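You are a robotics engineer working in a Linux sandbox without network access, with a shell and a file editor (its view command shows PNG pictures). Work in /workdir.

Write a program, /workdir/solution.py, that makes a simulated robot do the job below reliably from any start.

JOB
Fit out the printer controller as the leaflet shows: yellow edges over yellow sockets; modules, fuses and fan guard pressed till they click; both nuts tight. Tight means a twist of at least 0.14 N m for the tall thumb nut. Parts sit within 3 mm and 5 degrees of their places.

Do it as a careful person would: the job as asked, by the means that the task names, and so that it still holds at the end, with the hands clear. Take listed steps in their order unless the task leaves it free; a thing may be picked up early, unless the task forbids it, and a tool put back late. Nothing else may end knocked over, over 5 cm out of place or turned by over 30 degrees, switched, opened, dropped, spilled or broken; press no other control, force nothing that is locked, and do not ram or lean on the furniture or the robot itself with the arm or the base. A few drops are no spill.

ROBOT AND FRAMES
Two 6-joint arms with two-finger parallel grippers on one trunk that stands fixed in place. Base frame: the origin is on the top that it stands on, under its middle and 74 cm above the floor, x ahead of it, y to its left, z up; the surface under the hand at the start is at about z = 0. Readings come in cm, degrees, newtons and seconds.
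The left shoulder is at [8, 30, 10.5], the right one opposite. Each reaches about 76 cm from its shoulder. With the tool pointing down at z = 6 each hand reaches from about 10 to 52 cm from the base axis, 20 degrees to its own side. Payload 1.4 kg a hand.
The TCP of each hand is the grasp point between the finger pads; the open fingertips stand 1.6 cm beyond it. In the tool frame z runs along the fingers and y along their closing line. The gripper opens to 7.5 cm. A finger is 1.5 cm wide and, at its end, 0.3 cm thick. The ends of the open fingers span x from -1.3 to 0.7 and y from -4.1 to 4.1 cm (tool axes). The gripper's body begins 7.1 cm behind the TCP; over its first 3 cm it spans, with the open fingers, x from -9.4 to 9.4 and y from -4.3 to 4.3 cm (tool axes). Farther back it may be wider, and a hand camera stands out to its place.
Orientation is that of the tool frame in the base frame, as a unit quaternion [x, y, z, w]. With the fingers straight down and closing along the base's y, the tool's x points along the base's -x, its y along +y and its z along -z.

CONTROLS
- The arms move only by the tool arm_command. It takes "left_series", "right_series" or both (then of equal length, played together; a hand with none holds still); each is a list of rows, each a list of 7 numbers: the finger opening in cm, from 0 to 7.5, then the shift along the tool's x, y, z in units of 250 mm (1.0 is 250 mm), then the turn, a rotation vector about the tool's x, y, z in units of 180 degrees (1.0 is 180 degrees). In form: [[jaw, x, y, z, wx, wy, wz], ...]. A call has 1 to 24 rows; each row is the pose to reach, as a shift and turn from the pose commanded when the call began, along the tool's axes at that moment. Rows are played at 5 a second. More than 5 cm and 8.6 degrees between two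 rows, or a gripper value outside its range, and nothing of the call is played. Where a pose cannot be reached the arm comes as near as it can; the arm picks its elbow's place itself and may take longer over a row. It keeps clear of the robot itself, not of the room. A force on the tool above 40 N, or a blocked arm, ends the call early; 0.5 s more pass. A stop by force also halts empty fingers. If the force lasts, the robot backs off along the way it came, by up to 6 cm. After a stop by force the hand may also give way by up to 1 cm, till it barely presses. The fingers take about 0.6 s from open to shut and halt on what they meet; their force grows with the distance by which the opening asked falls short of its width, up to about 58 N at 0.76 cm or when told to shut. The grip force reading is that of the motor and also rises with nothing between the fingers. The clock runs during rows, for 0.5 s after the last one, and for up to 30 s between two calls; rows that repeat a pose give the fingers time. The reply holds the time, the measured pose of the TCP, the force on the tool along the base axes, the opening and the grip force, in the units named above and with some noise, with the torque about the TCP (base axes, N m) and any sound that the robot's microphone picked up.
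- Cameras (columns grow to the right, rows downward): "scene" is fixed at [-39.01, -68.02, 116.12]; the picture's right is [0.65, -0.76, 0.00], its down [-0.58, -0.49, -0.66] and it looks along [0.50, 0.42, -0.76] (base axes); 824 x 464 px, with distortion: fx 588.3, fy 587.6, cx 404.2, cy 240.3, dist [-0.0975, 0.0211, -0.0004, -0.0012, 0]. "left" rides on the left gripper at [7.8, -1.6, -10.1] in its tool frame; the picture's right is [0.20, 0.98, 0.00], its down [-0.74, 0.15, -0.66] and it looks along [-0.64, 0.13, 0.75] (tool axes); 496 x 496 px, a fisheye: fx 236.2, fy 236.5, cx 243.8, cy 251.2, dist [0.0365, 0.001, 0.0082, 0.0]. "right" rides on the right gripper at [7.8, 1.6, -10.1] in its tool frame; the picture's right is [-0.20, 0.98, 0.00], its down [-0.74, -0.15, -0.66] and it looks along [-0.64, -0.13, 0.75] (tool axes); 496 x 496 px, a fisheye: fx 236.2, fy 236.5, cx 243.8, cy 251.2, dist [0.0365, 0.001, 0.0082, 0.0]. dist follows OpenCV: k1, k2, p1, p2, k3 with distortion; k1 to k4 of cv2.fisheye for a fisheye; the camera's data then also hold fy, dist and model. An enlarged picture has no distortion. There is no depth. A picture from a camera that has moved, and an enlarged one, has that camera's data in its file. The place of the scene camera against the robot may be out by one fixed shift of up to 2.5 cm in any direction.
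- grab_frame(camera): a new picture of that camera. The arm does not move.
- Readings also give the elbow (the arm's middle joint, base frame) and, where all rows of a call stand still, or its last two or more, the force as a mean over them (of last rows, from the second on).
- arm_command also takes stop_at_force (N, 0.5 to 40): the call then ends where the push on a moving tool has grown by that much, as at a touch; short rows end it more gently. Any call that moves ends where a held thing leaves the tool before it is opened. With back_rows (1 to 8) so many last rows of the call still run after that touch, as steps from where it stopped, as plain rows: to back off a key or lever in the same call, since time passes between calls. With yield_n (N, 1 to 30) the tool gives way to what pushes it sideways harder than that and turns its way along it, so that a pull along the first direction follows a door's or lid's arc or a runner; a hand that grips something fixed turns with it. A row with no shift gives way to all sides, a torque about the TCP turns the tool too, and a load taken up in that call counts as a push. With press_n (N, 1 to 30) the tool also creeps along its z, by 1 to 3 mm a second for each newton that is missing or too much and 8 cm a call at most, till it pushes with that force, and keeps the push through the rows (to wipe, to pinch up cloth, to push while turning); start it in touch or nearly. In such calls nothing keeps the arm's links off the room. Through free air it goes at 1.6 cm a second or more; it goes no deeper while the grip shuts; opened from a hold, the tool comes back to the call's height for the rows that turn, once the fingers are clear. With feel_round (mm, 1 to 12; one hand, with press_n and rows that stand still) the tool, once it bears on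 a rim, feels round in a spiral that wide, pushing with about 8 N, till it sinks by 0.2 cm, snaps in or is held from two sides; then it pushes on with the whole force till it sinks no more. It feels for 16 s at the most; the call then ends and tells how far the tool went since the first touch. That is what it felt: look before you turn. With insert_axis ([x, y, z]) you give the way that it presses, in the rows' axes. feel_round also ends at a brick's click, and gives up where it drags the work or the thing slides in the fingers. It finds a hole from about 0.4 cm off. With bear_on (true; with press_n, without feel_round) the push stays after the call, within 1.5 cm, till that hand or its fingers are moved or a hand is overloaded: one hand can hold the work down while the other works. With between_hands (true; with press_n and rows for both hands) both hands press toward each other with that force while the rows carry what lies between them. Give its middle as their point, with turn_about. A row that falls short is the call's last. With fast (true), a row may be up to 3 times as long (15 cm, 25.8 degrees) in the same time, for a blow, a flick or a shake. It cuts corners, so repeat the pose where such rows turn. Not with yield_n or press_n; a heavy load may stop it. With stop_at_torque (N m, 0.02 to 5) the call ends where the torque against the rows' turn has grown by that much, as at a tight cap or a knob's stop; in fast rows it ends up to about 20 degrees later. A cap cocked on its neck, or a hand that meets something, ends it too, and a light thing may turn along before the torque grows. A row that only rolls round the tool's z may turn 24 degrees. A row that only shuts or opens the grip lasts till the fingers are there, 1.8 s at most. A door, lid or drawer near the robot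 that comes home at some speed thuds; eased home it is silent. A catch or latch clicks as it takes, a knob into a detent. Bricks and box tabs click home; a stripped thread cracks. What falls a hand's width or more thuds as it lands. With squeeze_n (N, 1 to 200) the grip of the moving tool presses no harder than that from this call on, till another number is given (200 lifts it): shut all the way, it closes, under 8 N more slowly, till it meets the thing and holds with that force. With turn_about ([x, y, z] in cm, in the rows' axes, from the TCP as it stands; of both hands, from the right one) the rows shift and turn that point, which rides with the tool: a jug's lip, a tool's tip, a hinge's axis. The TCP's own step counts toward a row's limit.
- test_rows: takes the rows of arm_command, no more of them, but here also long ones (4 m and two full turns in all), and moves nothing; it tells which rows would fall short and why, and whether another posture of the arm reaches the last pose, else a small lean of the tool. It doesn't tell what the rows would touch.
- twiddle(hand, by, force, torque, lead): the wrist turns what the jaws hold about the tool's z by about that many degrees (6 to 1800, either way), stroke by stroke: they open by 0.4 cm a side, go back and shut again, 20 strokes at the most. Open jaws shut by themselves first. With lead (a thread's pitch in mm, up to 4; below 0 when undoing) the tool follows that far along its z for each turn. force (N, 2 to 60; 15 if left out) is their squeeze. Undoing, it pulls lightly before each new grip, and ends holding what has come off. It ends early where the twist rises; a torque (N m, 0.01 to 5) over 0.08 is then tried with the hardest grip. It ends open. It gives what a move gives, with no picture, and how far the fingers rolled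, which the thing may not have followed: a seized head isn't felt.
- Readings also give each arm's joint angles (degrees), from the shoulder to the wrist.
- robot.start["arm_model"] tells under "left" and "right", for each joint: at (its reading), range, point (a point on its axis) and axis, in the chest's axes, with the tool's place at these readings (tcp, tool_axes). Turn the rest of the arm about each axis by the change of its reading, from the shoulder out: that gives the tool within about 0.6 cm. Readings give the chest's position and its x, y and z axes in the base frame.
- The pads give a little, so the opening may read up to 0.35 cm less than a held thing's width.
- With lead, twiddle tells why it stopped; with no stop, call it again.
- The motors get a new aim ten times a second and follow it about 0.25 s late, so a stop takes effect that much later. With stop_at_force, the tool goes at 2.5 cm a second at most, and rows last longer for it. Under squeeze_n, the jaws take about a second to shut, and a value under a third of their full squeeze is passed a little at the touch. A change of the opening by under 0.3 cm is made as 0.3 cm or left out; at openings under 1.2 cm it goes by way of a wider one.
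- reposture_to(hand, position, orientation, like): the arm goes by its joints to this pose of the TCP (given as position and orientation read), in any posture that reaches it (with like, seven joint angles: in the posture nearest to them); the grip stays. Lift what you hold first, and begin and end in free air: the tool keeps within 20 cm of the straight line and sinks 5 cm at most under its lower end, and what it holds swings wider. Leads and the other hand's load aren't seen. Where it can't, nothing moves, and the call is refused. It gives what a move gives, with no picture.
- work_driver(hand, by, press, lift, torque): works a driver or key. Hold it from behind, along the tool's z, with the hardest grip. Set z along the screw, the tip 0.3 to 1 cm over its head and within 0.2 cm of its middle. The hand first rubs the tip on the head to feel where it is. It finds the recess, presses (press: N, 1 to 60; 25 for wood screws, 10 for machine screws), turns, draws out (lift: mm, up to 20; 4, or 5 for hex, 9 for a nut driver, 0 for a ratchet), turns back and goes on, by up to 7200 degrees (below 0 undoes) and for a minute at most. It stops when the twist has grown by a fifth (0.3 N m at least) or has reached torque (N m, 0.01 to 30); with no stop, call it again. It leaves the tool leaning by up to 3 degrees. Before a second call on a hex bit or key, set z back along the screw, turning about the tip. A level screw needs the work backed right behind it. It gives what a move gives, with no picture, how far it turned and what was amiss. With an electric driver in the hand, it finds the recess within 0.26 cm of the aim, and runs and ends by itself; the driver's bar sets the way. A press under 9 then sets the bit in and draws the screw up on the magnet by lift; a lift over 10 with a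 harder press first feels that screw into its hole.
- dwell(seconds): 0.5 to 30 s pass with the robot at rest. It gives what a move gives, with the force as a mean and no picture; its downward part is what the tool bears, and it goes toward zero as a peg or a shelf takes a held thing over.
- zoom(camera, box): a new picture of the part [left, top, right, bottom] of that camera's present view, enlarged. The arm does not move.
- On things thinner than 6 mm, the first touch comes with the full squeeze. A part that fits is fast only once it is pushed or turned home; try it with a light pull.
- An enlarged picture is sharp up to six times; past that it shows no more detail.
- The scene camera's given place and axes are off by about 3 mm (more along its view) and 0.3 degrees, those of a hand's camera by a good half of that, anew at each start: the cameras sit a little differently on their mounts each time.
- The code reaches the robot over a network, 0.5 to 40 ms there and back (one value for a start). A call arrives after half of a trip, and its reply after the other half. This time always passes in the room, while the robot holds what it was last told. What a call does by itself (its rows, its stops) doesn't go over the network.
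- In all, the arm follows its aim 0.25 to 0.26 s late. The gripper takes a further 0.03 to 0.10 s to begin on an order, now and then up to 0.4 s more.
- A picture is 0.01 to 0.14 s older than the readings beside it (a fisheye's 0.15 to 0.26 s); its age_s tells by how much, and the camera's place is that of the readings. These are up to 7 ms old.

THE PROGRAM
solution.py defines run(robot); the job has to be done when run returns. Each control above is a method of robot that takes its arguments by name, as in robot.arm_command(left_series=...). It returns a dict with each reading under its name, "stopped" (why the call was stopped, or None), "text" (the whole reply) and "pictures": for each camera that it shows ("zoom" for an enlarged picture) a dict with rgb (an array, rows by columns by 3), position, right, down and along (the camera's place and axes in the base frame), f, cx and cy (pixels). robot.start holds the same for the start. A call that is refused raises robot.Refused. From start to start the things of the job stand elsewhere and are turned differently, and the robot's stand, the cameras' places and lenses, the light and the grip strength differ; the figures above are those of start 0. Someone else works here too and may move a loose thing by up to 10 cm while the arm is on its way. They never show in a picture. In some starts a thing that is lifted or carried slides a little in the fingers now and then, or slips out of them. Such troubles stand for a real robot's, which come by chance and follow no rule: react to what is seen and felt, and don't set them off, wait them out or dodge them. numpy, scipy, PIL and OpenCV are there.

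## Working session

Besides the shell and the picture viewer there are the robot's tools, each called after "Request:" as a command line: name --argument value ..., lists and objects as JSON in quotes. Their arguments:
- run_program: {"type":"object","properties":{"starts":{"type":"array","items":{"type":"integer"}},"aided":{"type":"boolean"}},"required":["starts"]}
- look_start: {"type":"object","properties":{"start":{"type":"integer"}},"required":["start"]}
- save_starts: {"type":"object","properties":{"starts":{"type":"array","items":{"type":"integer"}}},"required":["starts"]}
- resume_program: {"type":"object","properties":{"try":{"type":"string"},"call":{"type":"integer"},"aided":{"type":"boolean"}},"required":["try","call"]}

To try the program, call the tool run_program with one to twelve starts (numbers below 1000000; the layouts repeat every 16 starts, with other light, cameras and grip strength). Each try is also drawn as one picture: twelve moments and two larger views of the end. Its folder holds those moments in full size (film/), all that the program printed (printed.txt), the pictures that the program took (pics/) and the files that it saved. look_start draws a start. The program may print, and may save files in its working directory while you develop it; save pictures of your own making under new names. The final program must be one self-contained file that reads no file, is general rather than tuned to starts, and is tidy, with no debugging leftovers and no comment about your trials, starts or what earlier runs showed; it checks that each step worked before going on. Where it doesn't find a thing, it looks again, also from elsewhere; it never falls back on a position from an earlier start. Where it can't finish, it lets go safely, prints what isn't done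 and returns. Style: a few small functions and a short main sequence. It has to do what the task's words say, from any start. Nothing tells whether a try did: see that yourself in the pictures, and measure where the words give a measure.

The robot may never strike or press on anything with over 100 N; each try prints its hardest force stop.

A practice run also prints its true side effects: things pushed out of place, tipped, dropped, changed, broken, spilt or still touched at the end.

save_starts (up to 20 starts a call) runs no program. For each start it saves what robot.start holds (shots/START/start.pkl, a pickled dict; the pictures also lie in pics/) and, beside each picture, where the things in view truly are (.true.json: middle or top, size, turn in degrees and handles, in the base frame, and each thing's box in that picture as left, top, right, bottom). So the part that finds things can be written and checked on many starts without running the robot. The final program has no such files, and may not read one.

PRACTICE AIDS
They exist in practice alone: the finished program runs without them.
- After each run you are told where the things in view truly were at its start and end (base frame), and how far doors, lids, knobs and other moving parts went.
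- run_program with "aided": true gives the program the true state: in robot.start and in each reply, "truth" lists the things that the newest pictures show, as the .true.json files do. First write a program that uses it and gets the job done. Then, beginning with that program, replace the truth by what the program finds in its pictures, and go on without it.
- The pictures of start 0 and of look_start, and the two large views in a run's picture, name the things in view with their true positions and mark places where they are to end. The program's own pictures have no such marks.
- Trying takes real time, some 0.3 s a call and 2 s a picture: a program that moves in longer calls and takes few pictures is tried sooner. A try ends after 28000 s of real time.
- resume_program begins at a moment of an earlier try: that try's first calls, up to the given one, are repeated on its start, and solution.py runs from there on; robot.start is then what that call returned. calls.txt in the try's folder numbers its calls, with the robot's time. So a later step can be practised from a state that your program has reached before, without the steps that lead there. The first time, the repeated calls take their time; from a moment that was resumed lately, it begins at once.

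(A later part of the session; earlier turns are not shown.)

Request:
run_program --starts '[64,65,74,76,77,79,78,67,68,73,75,72]'

```text
start 64: the program ran to its end; ended at 1402 s after 771 calls; force stops 0; side effects: cb fuse0 is still touched; picture: runs/027_start64/film.png
truly, at the start (base frame, cm): controller lid middle [48.5, -33.7, 3.1], turned 110.0 degrees; cooling fan middle [10.4, -6.1, 0.5], turned -170.0 degrees; axis driver middle [7.0, 6.8, 0.7], turned 106.0 degrees; axis driver middle [41.2, 8.3, 0.7], turned -105.0 degrees; axis driver middle [33.0, 45.3, 0.7], turned -69.0 degrees; feed driver middle [20.9, 34.7, 1.0], turned -177.0 degrees; heater relay middle [16.8, 3.7, 0.8], turned -5.0 degrees; heater relay middle [12.5, 10.3, 0.8], turned -154.0 degrees; radio module middle [33.5, 26.2, 1.4], turned 63.0 degrees; red fuse middle [31.4, 13.0, 0.4], turned -129.0 degrees; green fuse middle [43.6, 15.7, 0.2], turned -80.0 degrees; fan guard middle [23.1, -40.4, 0.4], turned -151.0 degrees; tall thumb nut middle [18.5, -1.9, 1.0], turned 164.0 degrees; tall thumb nut middle [31.3, -23.3, 1.0], turned 96.0 degrees; fuse holder middle [41.0, 27.0, 0.6], turned -90.0 degrees; parts pad middle [27.7, 26.6, 0.3], turned -96.0 degrees
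truly, at the end (base frame, cm): controller lid middle [48.5, -33.7, 3.1], turned 110.0 degrees; axis driver middle [31.6, 5.4, 2.7], turned -90.0 degrees; axis driver middle [31.6, 1.8, 2.7], turned -90.0 degrees; axis driver middle [31.6, -1.8, 2.7], turned -90.0 degrees; feed driver middle [31.6, -5.4, 2.7], turned -90.0 degrees; heater relay middle [26.6, 1.8, 2.6], turned -90.0 degrees; heater relay middle [26.6, 5.5, 2.7], turned -90.0 degrees; radio module middle [26.7, -1.9, 2.2], turned -89.0 degrees; red fuse middle [33.4, 14.0, 3.7], turned -95.0 degrees; green fuse middle [25.4, -5.7, 2.4], turned 90.0 degrees; fan guard middle [23.1, -40.4, 0.4], turned -151.0 degrees; tall thumb nut middle [18.5, -1.9, 1.0], turned 164.0 degrees; tall thumb nut middle [31.3, -23.3, 1.0], turned 96.0 degrees; parts pad middle [27.9, 26.5, 0.3], turned -97.0 degrees; fuse holder middle [41.0, 27.0, 0.6], turned -90.0 degrees; leaflet middle [58.0, 6.8, 13.3], turned -96.0 degrees
CRASH ValueError: Expected `matrix` to have shape (3, 3) or (N, 3, 3), got (273, 24, 3, 3)
027_start64 t 1402 real 2228 calls 771

start 65: the program ran to its end; ended at 2282 s after 1238 calls; force stops 0; side effects: none; picture: runs/027_start65/film.png
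truly, at the start (base frame, cm): controller lid middle [50.4, -56.6, 3.1], turned 171.0 degrees; cooling fan middle [21.4, -65.6, 0.5], turned 165.0 degrees; axis driver middle [12.4, -6.9, 0.7], turned 79.0 degrees; axis driver middle [39.8, 10.9, 1.3], turned 49.0 degrees; axis driver middle [43.9, -27.3, 0.7], turned 65.0 degrees; feed driver middle [19.2, -0.2, 0.7], turned 127.0 degrees; heater relay middle [46.7, -9.2, 0.8], turned 61.0 degrees; heater relay middle [17.7, -16.5, 0.8], turned 76.0 degrees; radio module middle [27.1, 1.1, 1.0], turned 142.0 degrees; red fuse middle [25.5, 21.2, 0.2], turned -43.0 degrees; green fuse middle [45.1, -15.6, 0.2], turned -100.0 degrees; fan guard middle [30.9, -60.6, 0.4], turned -90.0 degrees; tall thumb nut middle [10.3, -52.6, 1.0], turned -158.0 degrees; tall thumb nut middle [30.3, -46.8, 1.0], turned -166.0 degrees; leaflet middle [60.2, -24.9, 13.3], turned -90.0 degrees; filament carton middle [63.0, 40.0, 10.3], turned -87.0 degrees
truly, at the end (base frame, cm): controller lid middle [34.1, -20.1, 4.7], turned -90.0 degrees; cooling fan middle [34.0, -20.0, 6.6], turned 0.0 degrees; fan guard middle [34.1, -20.1, 7.5], turned 90.0 degrees; tall thumb nut middle [34.0, -29.2, 4.1], turned 126.0 degrees; tall thumb nut middle [34.0, -10.8, 4.1], turned 60.0 degrees; filament carton middle [63.0, 40.0, 10.3], turned -87.0 degrees; leaflet middle [60.2, -24.9, 13.3], turned -90.0 degrees; parts pad middle [34.0, 7.0, 0.3], turned -90.0 degrees; fuse holder middle [46.0, 7.0, 0.6], turned -90.0 degrees
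027_start65 t 2282 real 3909 calls 1238

start 74: the program ran to its end; ended at 1887 s after 1059 calls; force stops 0; side effects: none; picture: runs/027_start74/film.png
truly, at the start (base frame, cm): controller lid middle [44.0, -18.0, 3.1], turned -90.0 degrees; cooling fan middle [10.9, -13.3, 0.5], turned -64.0 degrees; axis driver middle [36.3, 25.0, 0.7], turned -169.0 degrees; axis driver middle [20.1, 19.8, 0.7], turned 21.0 degrees; axis driver middle [29.6, 50.3, 0.7], turned -121.0 degrees; feed driver middle [47.7, 12.5, 0.7], turned -93.0 degrees; heater relay middle [43.0, 19.9, 1.0], turned 20.0 degrees; heater relay middle [48.4, 25.8, 0.8], turned -72.0 degrees; radio module middle [19.6, 41.1, 0.8], turned -8.0 degrees; red fuse middle [59.8, 26.7, 0.2], turned -27.0 degrees; green fuse middle [56.3, 39.9, 0.2], turned 76.0 degrees; fan guard middle [26.5, -17.0, 0.4], turned 14.0 degrees; tall thumb nut middle [26.8, -25.9, 1.0], turned -112.0 degrees; tall thumb nut middle [21.4, -10.1, 1.0], turned 16.0 degrees; parts pad middle [34.0, 37.0, 0.3], turned -90.0 degrees; fuse holder middle [46.0, 37.0, 0.6], turned -90.0 degrees
truly, at the end (base frame, cm): controller lid middle [44.0, -18.0, 3.1], turned -90.0 degrees; cooling fan middle [10.9, -13.3, 0.5], turned -64.0 degrees; axis driver middle [36.6, 15.4, 2.7], turned -91.0 degrees; axis driver middle [36.6, 11.8, 2.7], turned -90.0 degrees; axis driver middle [36.6, 8.2, 2.7], turned -90.0 degrees; feed driver middle [36.6, 4.6, 2.7], turned -90.0 degrees; heater relay middle [31.6, 15.4, 2.7], turned -90.0 degrees; heater relay middle [31.6, 11.8, 2.6], turned -90.0 degrees; radio module middle [31.6, 8.1, 2.2], turned -90.0 degrees; red fuse middle [63.3, 23.8, 0.2],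 turned 6.0 degrees; green fuse middle [30.4, 4.4, 2.4], turned -90.0 degrees; fan guard middle [26.5, -17.0, 0.4], turned 14.0 degrees; tall thumb nut middle [20.8, -9.8, 0.9], turned 108.0 degrees; parts pad middle [34.0, 37.0, 0.3], turned -90.0 degrees; fuse holder middle [46.0, 37.0, 0.6], turned -90.0 degrees
Stopped, as a part isn't to be found. Not fitted: red fuse, lid, thumb nut, thumb nut, fan, fan guard
027_start74 t 1887 real 3027 calls 1059

start 76: the program ran to its end; ended at 646 s after 356 calls; force stops 0; side effects: cb relay1 is still touched; picture: runs/027_start76/film.png
truly, at the start (base frame, cm): controller lid middle [45.4, -39.5, 3.1], turned 12.0 degrees; cooling fan middle [14.9, -23.9, 0.5], turned -13.0 degrees; axis driver middle [20.7, 17.1, 0.7], turned -126.0 degrees; axis driver middle [49.3, -0.4, 0.7], turned -105.0 degrees; axis driver middle [31.6, 7.3, 0.9], turned 90.0 degrees; feed driver middle [24.7, -10.7, 0.8], turned 168.0 degrees; heater relay middle [52.6, 31.6, 0.8], turned -151.0 degrees; heater relay middle [47.2, -9.5, 0.8], turned -56.0 degrees; radio module middle [44.0, 36.4, 0.8], turned -149.0 degrees; red fuse middle [28.7, 24.8, 0.8], turned -6.0 degrees; green fuse middle [31.8, 32.0, 0.9], turned 149.0 degrees; fan guard middle [15.4, -7.2, 0.4], turned -7.0 degrees; tall thumb nut middle [20.0, -16.4, 1.0], turned 137.0 degrees; tall thumb nut middle [21.2, -31.4, 1.0], turned 54.0 degrees; parts pad middle [34.0, 22.0, 0.3], turned -90.0 degrees; fuse holder middle [46.0, 22.0, 0.6], turned -90.0 degrees
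truly, at the end (base frame, cm): controller lid middle [45.4, -39.5, 3.1], turned 12.0 degrees; cooling fan middle [14.9, -23.9, 0.5], turned -13.0 degrees; axis driver middle [36.6, -3.2, 2.7], turned -90.0 degrees; axis driver middle [36.6, -6.8, 2.7], turned -90.0 degrees; axis driver middle [36.6, 0.4, 2.7], turned -90.0 degrees; feed driver middle [36.6, -10.4, 2.7], turned -90.0 degrees; heater relay middle [52.6, 31.6, 0.8], turned -151.0 degrees; heater relay middle [46.3, -8.4, 3.3], turned 45.0 degrees; radio module middle [44.0, 36.4, 0.8], turned -149.0 degrees; red fuse middle [28.7, 24.8, 0.8], turned -6.0 degrees; green fuse middle [31.8, 32.0, 0.9], turned 149.0 degrees; fan guard middle [15.4, -7.2, 0.4], turned -7.0 degrees; tall thumb nut middle [20.0, -16.4, 1.0], turned 137.0 degrees; tall thumb nut middle [21.2, -31.4, 1.0], turned 54.0 degrees; leaflet middle [63.9, -0.4, 13.3], turned -87.0 degrees; parts pad middle [34.0, 22.0, 0.3], turned -90.0 degrees
CRASH ValueError: Expected `matrix` to have shape (3, 3) or (N, 3, 3), got (124, 24, 3, 3)
027_start76 t 646 real 1143 calls 356

start 77: the program ran to its end; ended at 331 s after 172 calls; force stops 0; side effects: cb axis1 is still touched; picture: runs/027_start77/film.png
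truly, at the start (base frame, cm): controller lid middle [41.3, -55.8, 3.1], turned 71.0 degrees; cooling fan middle [20.6, -35.8, 0.5], turned -9.0 degrees; axis driver middle [24.2, 36.1, 0.7], turned -113.0 degrees; axis driver middle [56.7, 26.8, 0.7], turned 82.0 degrees; axis driver middle [52.5, 21.8, 0.7], turned -169.0 degrees; feed driver middle [21.3, 24.9, 0.7], turned -84.0 degrees; heater relay middle [31.0, 10.0, 1.4], turned -84.0 degrees; heater relay middle [45.8, -2.1, 0.8], turned 35.0 degrees; radio module middle [48.2, 32.0, 0.8], turned -38.0 degrees; red fuse middle [49.1, -12.0, 0.2], turned 17.0 degrees; green fuse middle [36.9, 19.1, 0.8], turned -21.0 degrees; fan guard middle [16.0, -14.0, 0.4], turned -70.0 degrees; tall thumb nut middle [24.0, -27.7, 1.0], turned -172.0 degrees; tall thumb nut middle [26.4, -52.1, 1.0], turned -23.0 degrees; parts pad middle [34.1, 19.4, 0.3], turned -93.0 degrees; fuse holder middle [46.0, 17.0, 0.6], turned -90.0 degrees
truly, at the end (base frame, cm): controller lid middle [41.3, -55.8, 3.1], turned 71.0 degrees; axis driver middle [36.6, -4.6, 2.7], turned -90.0 degrees; axis driver middle [55.9, 26.7, 3.7], turned 79.0 degrees; axis driver middle [52.8, 14.5, 0.7], turned -170.0 degrees; feed driver middle [21.3, 24.9, 0.7], turned -84.0 degrees; heater relay middle [31.0, 10.0, 1.4], turned -84.0 degrees; heater relay middle [45.8, -2.1, 0.8], turned 35.0 degrees; radio module middle [48.2, 32.0, 0.8], turned -38.0 degrees; red fuse middle [49.1, -12.0, 0.2], turned 17.0 degrees; green fuse middle [36.9, 19.1, 0.8], turned -21.0 degrees; fan guard middle [16.0, -14.0, 0.4], turned -70.0 degrees; tall thumb nut middle [24.0, -27.7, 1.0], turned -172.0 degrees; tall thumb nut middle [26.4, -52.1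, 1.0], turned -23.0 degrees; fuse holder middle [46.0, 17.0, 0.6], turned -90.0 degrees; parts pad middle [34.1, 19.4, 0.3], turned -93.0 degrees; filament carton middle [63.0, 50.0, 10.3], turned -87.0 degrees
CRASH ValueError: Expected `matrix` to have shape (3, 3) or (N, 3, 3), got (361, 24, 3, 3)
027_start77 t 331 real 543 calls 172

start 79: the program ran to its end; ended at 1964 s after 1022 calls; force stops 0; side effects: cb nut1 is still touched; picture: runs/027_start79/film.png
truly, at the start (base frame, cm): controller lid middle [39.0, -41.3, 3.1], turned -91.0 degrees; cooling fan middle [21.7, -37.3, 0.5], turned -56.0 degrees; axis driver middle [22.0, 29.7, 1.3], turned -106.0 degrees; axis driver middle [38.9, -5.7, 0.7], turned -5.0 degrees; feed driver middle [28.3, -22.9, 0.9], turned -132.0 degrees; heater relay middle [34.1, 0.5, 1.2], turned 100.0 degrees; heater relay middle [21.8, -4.7, 1.2], turned -14.0 degrees; radio module middle [36.4, 8.5, 0.8], turned 126.0 degrees; red fuse middle [60.5, 13.9, 0.2], turned 106.0 degrees; green fuse middle [45.9, 24.3, 0.2], turned 156.0 degrees; fan guard middle [25.1, -48.9, 0.4], turned 116.0 degrees; tall thumb nut middle [13.9, -25.2, 1.0], turned -153.0 degrees; tall thumb nut middle [14.1, -55.8, 1.0], turned 6.0 degrees; fuse holder middle [41.0, 17.0, 0.6], turned -90.0 degrees; parts pad middle [29.1, 21.6, 0.3], turned -85.0 degrees; leaflet middle [57.4, -19.5, 13.3], turned -92.0 degrees
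truly, at the end (base frame, cm): controller lid middle [29.0, -10.0, 4.7], turned -90.0 degrees; cooling fan middle [21.7, -37.3, 0.5], turned -56.0 degrees; fan guard middle [25.1, -48.9, 0.4], turned 116.0 degrees; tall thumb nut middle [29.0, -0.8, 4.1], turned 168.0 degrees; tall thumb nut middle [6.2, -58.4, 4.4], turned -83.0 degrees; parts pad middle [29.1, 21.6, 0.3], turned -85.0 degrees; fuse holder middle [41.0, 17.0, 0.6], turned -90.0 degrees; filament carton middle [59.2, 48.7, 10.3], turned -81.0 degrees
CRASH ValueError: Expected `matrix` to have shape (3, 3) or (N, 3, 3), got (153, 14, 3, 3)
027_start79 t 1964 real 3138 calls 1022

start 78: the program ran to its end; ended at 1933 s after 1040 calls; force stops 0; side effects: cb nut0 is still touched; picture: runs/027_start78/film.png
truly, at the start (base frame, cm): controller lid middle [48.0, -58.5, 3.1], turned -17.0 degrees; cooling fan middle [12.8, -62.6, 0.5], turned -134.0 degrees; axis driver middle [20.8, -12.4, 0.7], turned 16.0 degrees; axis driver middle [16.6, 10.6, 0.7], turned -149.0 degrees; axis driver middle [35.7, 16.1, 1.3], turned -103.0 degrees; feed driver middle [29.1, -35.3, 0.7], turned 176.0 degrees; heater relay middle [39.1, 24.4, 0.8], turned 103.0 degrees; heater relay middle [41.9, -16.5, 1.2], turned -5.0 degrees; radio module middle [51.8, 23.6, 0.8], turned -58.0 degrees; red fuse middle [54.6, 12.5, 0.2], turned -105.0 degrees; green fuse middle [35.2, 21.4, 0.2], turned -21.0 degrees; fan guard middle [39.8, -40.6, 0.4], turned -57.0 degrees; tall thumb nut middle [18.1, -53.1, 1.0], turned -38.0 degrees; tall thumb nut middle [27.5, -43.8, 1.0], turned -115.0 degrees; filament carton middle [63.0, 40.0, 10.3], turned -87.0 degrees; fuse holder middle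 [46.0, 7.0, 0.6], turned -90.0 degrees
truly, at the end (base frame, cm): controller lid middle [34.1, -20.1, 4.7], turned 90.0 degrees; cooling fan middle [12.8, -62.6, 0.5], turned -134.0 degrees; axis driver middle [36.6, -21.8, 2.7], turned -90.0 degrees; axis driver middle [36.6, -18.2, 2.7], turned -90.0 degrees; axis driver middle [36.6, -14.6, 2.7], turned -90.0 degrees; feed driver middle [36.6, -25.4, 2.7], turned -90.0 degrees; heater relay middle [31.6, -18.2, 2.7], turned -90.0 degrees; heater relay middle [31.6, -14.7, 2.7], turned -90.0 degrees; radio module middle [31.7, -21.9, 2.2], turned -90.0 degrees; red fuse middle [33.0, -25.6, 2.4], turned 90.0 degrees; green fuse middle [30.4, -25.6, 2.4], turned -90.0 degrees; fan guard middle [39.8, -40.6, 0.4], turned -57.0 degrees; tall thumb nut middle [17.4, -53.4, 4.4], turned -129.0 degrees; tall thumb nut middle [27.5, -43.8, 1.0], turned -115.0 degrees; parts pad middle [32.0, 6.1, 0.3], turned -86.0 degrees; fuse holder middle [46.0, 7.0, 0.6], turned -90.0 degrees
CRASH ValueError: Expected `matrix` to have shape (3, 3) or (N, 3, 3), got (152, 14, 3, 3)
027_start78 t 1933 real 3012 calls 1040

start 67: the program ran to its end; ended at 1493 s after 819 calls; force stops 0; side effects: cb nut0 is still touched; picture: runs/027_start67/film.png
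truly, at the start (base frame, cm): controller lid middle [52.3, -39.3, 3.1], turned -137.0 degrees; cooling fan middle [33.9, -41.5, 0.5], turned 67.0 degrees; axis driver middle [34.5, 15.4, 0.7], turned -131.0 degrees; axis driver middle [48.0, 14.1, 0.7], turned 150.0 degrees; axis driver middle [44.9, 8.7, 0.7], turned 122.0 degrees; feed driver middle [24.8, 12.3, 0.7], turned -61.0 degrees; heater relay middle [52.4, 28.6, 0.8], turned -97.0 degrees; heater relay middle [50.1, -9.4, 0.8], turned 73.0 degrees; radio module middle [18.6, 17.6, 0.8], turned 93.0 degrees; red fuse middle [29.4, 42.1, 0.2], turned 89.0 degrees; fan guard middle [24.9, -23.6, 0.4], turned 13.0 degrees; tall thumb nut middle [17.7, -14.9, 1.0], turned -27.0 degrees; tall thumb nut middle [20.2, -34.5, 1.0], turned 115.0 degrees; parts pad middle [34.0, 27.0, 0.3], turned -90.0 degrees; fuse holder middle [46.0, 27.0, 0.6], turned -90.0 degrees; leaflet middle [63.2, 0.9, 13.3], turned -90.0 degrees
truly, at the end (base frame, cm): controller lid middle [34.1, -0.1, 4.7], turned -90.0 degrees; red fuse middle [33.0, -5.6, 2.4], turned 90.0 degrees; fan guard middle [24.9, -23.6, 0.4], turned 13.0 degrees; tall thumb nut middle [17.9, -15.1, 4.5], turned 67.0 degrees; tall thumb nut middle [34.0, 9.2, 4.1], turned -61.0 degrees; parts pad middle [34.0, 27.0, 0.3], turned -90.0 degrees; fuse holder middle [46.0, 27.0, 0.6], turned -90.0 degrees; filament carton middle [63.0, 60.0, 10.3], turned -87.0 degrees
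CRASH ValueError: Expected `matrix` to have shape (3, 3) or (N, 3, 3), got (193, 14, 3, 3)
027_start67 t 1493 real 2519 calls 819

start 68: the program ran to its end; ended at 1596 s after 892 calls; force stops 0; side effects: none; picture: runs/027_start68/film.png
truly, at the start (base frame, cm): controller lid middle [44.6, -26.8, 3.1], turned 1.0 degrees; cooling fan middle [29.2, -20.0, 0.5], turned 80.0 degrees; axis driver middle [33.2, 37.2, 1.3], turned 160.0 degrees; axis driver middle [12.4, 14.8, 0.7], turned -132.0 degrees; axis driver middle [20.7, 24.3, 0.7], turned 156.0 degrees; feed driver middle [16.2, 37.3, 0.7], turned -122.0 degrees; heater relay middle [33.1, 15.6, 0.8], turned 152.0 degrees; heater relay middle [41.4, 5.3, 1.2], turned 25.0 degrees; radio module middle [19.2, 18.4, 0.8], turned 87.0 degrees; red fuse middle [46.4, 7.1, 0.2], turned 68.0 degrees; green fuse middle [44.9, 11.9, 0.2], turned -127.0 degrees; fan guard middle [33.0, -37.2, 0.4], turned -49.0 degrees; tall thumb nut middle [10.6, -8.5, 1.0], turned 170.0 degrees; tall thumb nut middle [13.1, -2.5, 1.0], turned 143.0 degrees; parts pad middle [34.7, 30.5, 0.3], turned -93.0 degrees; fuse holder middle [46.0, 27.0, 0.6], turned -90.0 degrees
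truly, at the end (base frame, cm): controller lid middle [44.6, -26.8, 3.1], turned 1.0 degrees; cooling fan middle [29.2, -20.0, 0.5], turned 80.0 degrees; axis driver middle [36.6, -1.8, 2.7], turned -90.0 degrees; axis driver middle [36.6, 1.8, 2.7], turned -90.0 degrees; axis driver middle [36.6, 5.4, 2.7], turned -90.0 degrees; feed driver middle [36.6, -5.4, 2.7], turned -91.0 degrees; heater relay middle [31.6, 5.4, 2.6], turned -90.0 degrees; heater relay middle [31.6, 1.8, 2.6], turned -90.0 degrees; radio module middle [31.7, -1.9, 2.2], turned -90.0 degrees; red fuse middle [46.4, 7.1, 0.2], turned 68.0 degrees; green fuse middle [19.2, 1.1, 0.2], turned 99.0 degrees; fan guard middle [33.0, -37.2, 0.4], turned -49.0 degrees; parts pad middle [34.7, 30.5, 0.3], turned -93.0 degrees; fuse holder middle [46.0, 27.0, 0.6], turned -90.0 degrees; filament carton middle [63.0, 60.0, 10.3], turned -87.0 degrees
Stopped, as a part is out of sight. Not fitted: green fuse, red fuse, lid, thumb nut, thumb nut, fan, fan guard
027_start68 t 1596 real 2669 calls 892

start 73: the program ran to its end; ended at 982 s after 513 calls; force stops 2, the hardest at 58 N; side effects: cb radio is still touched; picture: runs/027_start73/film.png
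truly, at the start (base frame, cm): controller lid middle [51.2, -28.8, 3.1], turned -93.0 degrees; cooling fan middle [38.1, -33.3, 0.5], turned 70.0 degrees; axis driver middle [47.1, -5.3, 0.7], turned -18.0 degrees; axis driver middle [16.7, 13.7, 0.7], turned 84.0 degrees; axis driver middle [20.0, 28.1, 0.7], turned -50.0 degrees; feed driver middle [36.8, 16.0, 0.9], turned -90.0 degrees; heater relay middle [26.5, 28.9, 1.0], turned -160.0 degrees; heater relay middle [19.4, -0.5, 0.8], turned 97.0 degrees; radio module middle [57.3, 33.2, 0.8], turned 152.0 degrees; red fuse middle [35.2, 22.5, 0.8], turned -130.0 degrees; green fuse middle [46.0, 22.1, 0.5], turned -177.0 degrees; fan guard middle [12.2, -42.8, 0.4], turned -153.0 degrees; tall thumb nut middle [25.8, -21.3, 1.0], turned -141.0 degrees; tall thumb nut middle [45.0, -43.6, 1.0], turned -40.0 degrees; parts pad middle [34.0, 27.0, 0.3], turned -90.0 degrees; fuse holder middle [48.8, 22.8, 0.6], turned -86.0 degrees
truly, at the end (base frame, cm): controller lid middle [51.2, -28.8, 3.1], turned -93.0 degrees; cooling fan middle [38.1, -33.3, 0.5], turned 70.0 degrees; axis driver middle [36.6, 1.8, 2.7], turned -90.0 degrees; axis driver middle [36.6, -1.8, 2.7], turned -90.0 degrees; axis driver middle [36.6, 5.4, 2.7], turned -90.0 degrees; feed driver middle [36.6, -5.4, 2.7], turned -90.0 degrees; heater relay middle [31.6, 1.8, 2.7], turned -90.0 degrees; heater relay middle [31.6, 5.4, 2.7], turned -89.0 degrees; radio module middle [58.3, 32.5, 3.4], turned 154.0 degrees; red fuse middle [35.2, 22.5, 0.8], turned -130.0 degrees; green fuse middle [46.0, 22.1, 0.5], turned -177.0 degrees; fan guard middle [12.2, -42.8, 0.4], turned -153.0 degrees; tall thumb nut middle [25.8, -21.3,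 1.0], turned -141.0 degrees; tall thumb nut middle [45.0, -43.6, 1.0], turned -40.0 degrees; fuse holder middle [48.8, 22.8, 0.6], turned -86.0 degrees; parts pad middle [34.0, 27.0, 0.3], turned -90.0 degrees
CRASH ValueError: Expected `matrix` to have shape (3, 3) or (N, 3, 3), got (334, 24, 3, 3)
027_start73 t 982 real 1608 calls 513

start 75: the program ran to its end; ended at 734 s after 368 calls; force stops 0; side effects: cb axis2 is still touched; picture: runs/027_start75/film.png
truly, at the start (base frame, cm): controller lid middle [46.7, -30.5, 3.1], turned 71.0 degrees; cooling fan middle [33.2, -31.1, 0.5], turned -20.0 degrees; axis driver middle [41.2, 15.1, 1.1], turned -156.0 degrees; axis driver middle [45.5, 24.9, 0.7], turned -142.0 degrees; axis driver middle [28.3, 49.4, 1.1], turned 85.0 degrees; feed driver middle [27.4, 33.7, 1.3], turned -47.0 degrees; heater relay middle [36.7, 22.1, 1.2], turned 90.0 degrees; heater relay middle [32.1, 21.5, 1.2], turned 172.0 degrees; radio module middle [25.4, 7.5, 0.9], turned 45.0 degrees; red fuse middle [46.0, 19.8, 0.2], turned 97.0 degrees; green fuse middle [22.8, 44.4, 0.8], turned 31.0 degrees; fan guard middle [45.2, -7.4, 0.4], turned 68.0 degrees; tall thumb nut middle [32.4, -17.9, 1.0], turned -167.0 degrees; tall thumb nut middle [22.3, -4.7, 1.0], turned 134.0 degrees; fuse holder middle [46.0, 37.0, 0.6], turned -90.0 degrees; parts pad middle [25.4, 39.2, 0.3], turned -60.0 degrees
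truly, at the end (base frame, cm): controller lid middle [46.7, -30.5, 3.1], turned 71.0 degrees; cooling fan middle [33.2, -31.1, 0.5], turned -20.0 degrees; axis driver middle [36.6, 15.4, 2.7], turned -90.0 degrees; axis driver middle [36.6, 11.8, 2.7], turned -90.0 degrees; axis driver middle [20.1, -5.0, 12.0], turned 39.0 degrees; feed driver middle [27.4, 33.7, 1.3], turned -47.0 degrees; heater relay middle [36.7, 22.1, 1.2], turned 90.0 degrees; heater relay middle [32.1, 21.5, 1.2], turned 172.0 degrees; radio module middle [25.4, 7.5, 0.9], turned 45.0 degrees; red fuse middle [46.0, 19.8, 0.2], turned 97.0 degrees; green fuse middle [22.8, 44.4, 0.8], turned 31.0 degrees; fan guard middle [45.2, -7.4, 0.4], turned 68.0 degrees; tall thumb nut middle [32.4, -17.9, 1.0], turned -167.0 degrees; tall thumb nut middle [22.3, -4.7, 1.0], turned 134.0 degrees; parts pad middle [25.4, 39.2, 0.3], turned -60.0 degrees; leaflet middle [64.3, 15.3, 13.3], turned -92.0 degrees
CRASH ValueError: Expected `matrix` to have shape (3, 3) or (N, 3, 3), got (502, 24, 3, 3)
027_start75 t 734 real 1259 calls 368

start 72: the program ran to its end; ended at 1394 s after 782 calls; force stops 0; side effects: cb nut1 is still touched; picture: runs/027_start72/film.png
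truly, at the start (base frame, cm): controller lid middle [48.8, -24.0, 3.1], turned -55.0 degrees; cooling fan middle [14.8, -22.6, 0.5], turned -179.0 degrees; axis driver middle [32.3, 46.6, 1.0], turned 65.0 degrees; axis driver middle [46.8, 5.9, 0.7], turned -27.0 degrees; axis driver middle [47.9, 15.2, 0.7], turned 86.0 degrees; feed driver middle [24.6, -1.2, 0.7], turned -118.0 degrees; heater relay middle [19.4, 16.3, 0.8], turned 54.0 degrees; radio module middle [46.5, 27.0, 0.8], turned -21.0 degrees; red fuse middle [16.0, 50.1, 0.2], turned 106.0 degrees; green fuse middle [41.8, 35.7, 0.8], turned 104.0 degrees; fan guard middle [16.4, -12.3, 0.4], turned 143.0 degrees; tall thumb nut middle [28.5, -19.9, 1.0], turned -43.0 degrees; tall thumb nut middle [10.5, 4.5, 1.0], turned -97.0 degrees; parts pad middle [35.3, 35.7, 0.3], turned -87.0 degrees; fuse holder middle [46.0, 37.0, 0.6], turned -90.0 degrees; leaflet middle [62.7, 10.5, 13.3], turned -89.0 degrees
truly, at the end (base frame, cm): controller lid middle [33.9, 10.0, 4.7], turned 90.0 degrees; cooling fan middle [14.8, -22.6, 0.5], turned -179.0 degrees; fan guard middle [16.4, -12.3, 0.4], turned 143.0 degrees; tall thumb nut middle [28.5, -19.9, 1.0], turned -43.0 degrees; tall thumb nut middle [11.4, 4.6, 4.2], turned 44.0 degrees; parts pad middle [35.2, 35.7, 0.3], turned -87.0 degrees; fuse holder middle [47.1, 36.6, 0.6], turned -86.0 degrees
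CRASH ValueError: Expected `matrix` to have shape (3, 3) or (N, 3, 3), got (271, 14, 3, 3)
027_start72 t 1394 real 2326 calls 782
```

```bash
cd /workdir; ls; ls src dev; wc -l src/*; grep -n "apart" src/*.py
```

```text
dev
pics
runs
shots
solution.py
src
src_026
start0
dev:
__pycache__
b1.py
ba.py
benches
board0.pkl
board1.pkl
build.py
c1.py
c2.py
c3.py
c4.py
c5.py
c6.py
c7.py
cal_008_start0.pkl
cal_008_start16.pkl
cal_008_start32.pkl
cs.py
d247.py
driver1.pkl
ed.py
ex.py
f1.py
f2.py
f3.py
f4.py
f5.py
f6.py
f7.py
fan1.pkl
far.py
far2.py
fuse1.pkl
gs.py
guard1.pkl
ho.py
hook.py
i1.py
i2.py
i3.py
i4.py
ident.pkl
ident2.pkl
idstat.pkl
idstat.py
im.py
lg
lib.py
lid1.pkl
mont.py
n1.py
n2.py
n3.py
n4.py
nut1.pkl
nutdim.py
nutdim.txt
old_solids.py
p1.py
p2.py
p3.py
pm.py
r_fric.py
r_full.py
r_play.py
r_res.py
r_survey.py
r_try.py
radio1.pkl
relay1.pkl
res
s1.py
s2.py
s3.py
s4.py
s5.py
sm
src_before_refactor
t1.py
t2.py
t3.py
t4.py
t5.py
t6.py
t7.py
t8.py
t9.py
v1.py
x2.py

src:
a_geometry.py
b_solids.py
c_models.py
d_vision.py
e_kinds.py
f_chain.py
g_arm.py
h_chart.py
i_bench.py
j_survey.py
k_finding.py
l_grasps.py
m_handling.py
n_fitting.py
o_main.py
    91 src/a_geometry.py
   132 src/b_solids.py
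    91 src/c_models.py
   263 src/d_vision.py
    61 src/e_kinds.py
    47 src/f_chain.py
   256 src/g_arm.py
   131 src/h_chart.py
   126 src/i_bench.py
   141 src/j_survey.py
   160 src/k_finding.py
   203 src/l_grasps.py
   193 src/m_handling.py
   224 src/n_fitting.py
    52 src/o_main.py
  2171 total
src/a_geometry.py:63:def apart(first, second):
src/c_models.py:8:def pin_rows(apart_by, yellow_pins, dark_pins):
src/c_models.py:10:    for y, count, colour in ((apart_by / 2, yellow_pins, "yellow"), (-apart_by / 2, dark_pins, "dark")):
src/c_models.py:75:def module_sockets(x, y, apart_by, yellow_pins, dark_pins):
src/c_models.py:76:    return (socket(x, y + apart_by / 2, yellow_pins * PITCH + 0.205, 0.5, "yellow")
src/c_models.py:77:            + socket(x, y - apart_by / 2, dark_pins * PITCH + 0.205, 0.5, "dark")
src/d_vision.py:44:        """The colours at pixels that lie about a step apart."""
src/d_vision.py:256:        if len(starts) < tries and all(apart(start @ symmetries, other)[1].min() > 22 for other in starts):
src/g_arm.py:185:        """Postures along straight joint moves, as far apart as two rows may be."""
src/g_arm.py:187:        distances, angles = apart(self.chain.tool(fine[:-1]), self.chain.tool(fine[1:]))
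src/g_arm.py:255:        if seen.share > 0.15 and apart(seen.frame, self.tool)[0] < 0.5:
src/i_bench.py:98:        if apart(arm.tool, tool)[0] > 3:
src/k_finding.py:38:    return (apart(frame, grounded(bench, kind, eye, frame))[0] < 0.07 * length(centre - eye)
src/k_finding.py:142:        return lying * shape.tilt(frame) + min(apart(like(kind, frame, guess), guess)[1], 50)
src/k_finding.py:160:    return likes[apart(likes, guess)[1].argmin()]
src/l_grasps.py:158:    failures = sum((distances < 2.5) & (angles < 25) for distances, angles in (apart(tools, miss) for miss in bench.misses))
src/m_handling.py:37:        if apart(before, frame)[1] > 35:
src/m_handling.py:40:        if length((moved(inverse(tool), moved(arm.tool, TIP * Z)))[:2]) < 0.25 and apart(arm.tool, tool)[0] < 2.4 or not back:
src/m_handling.py:80:    options[arm] = options[arm].plus(3.0 * (apart(options[arm].frames, grasp.frames[0])[1] < 15))
src/m_handling.py:132:        attitude = between(giver.part, seen, 0.3 if apart(giver.part, seen)[1] < 35 else 1)
src/n_fitting.py:22:        turned = angle_between(self.part[:3, 2], self.goal[:3, 2]) if self.kind is NUT else apart(self.part, self.goal)[1]
src/n_fitting.py:135:                return apart(start, arm.tool)[1] < 35
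```

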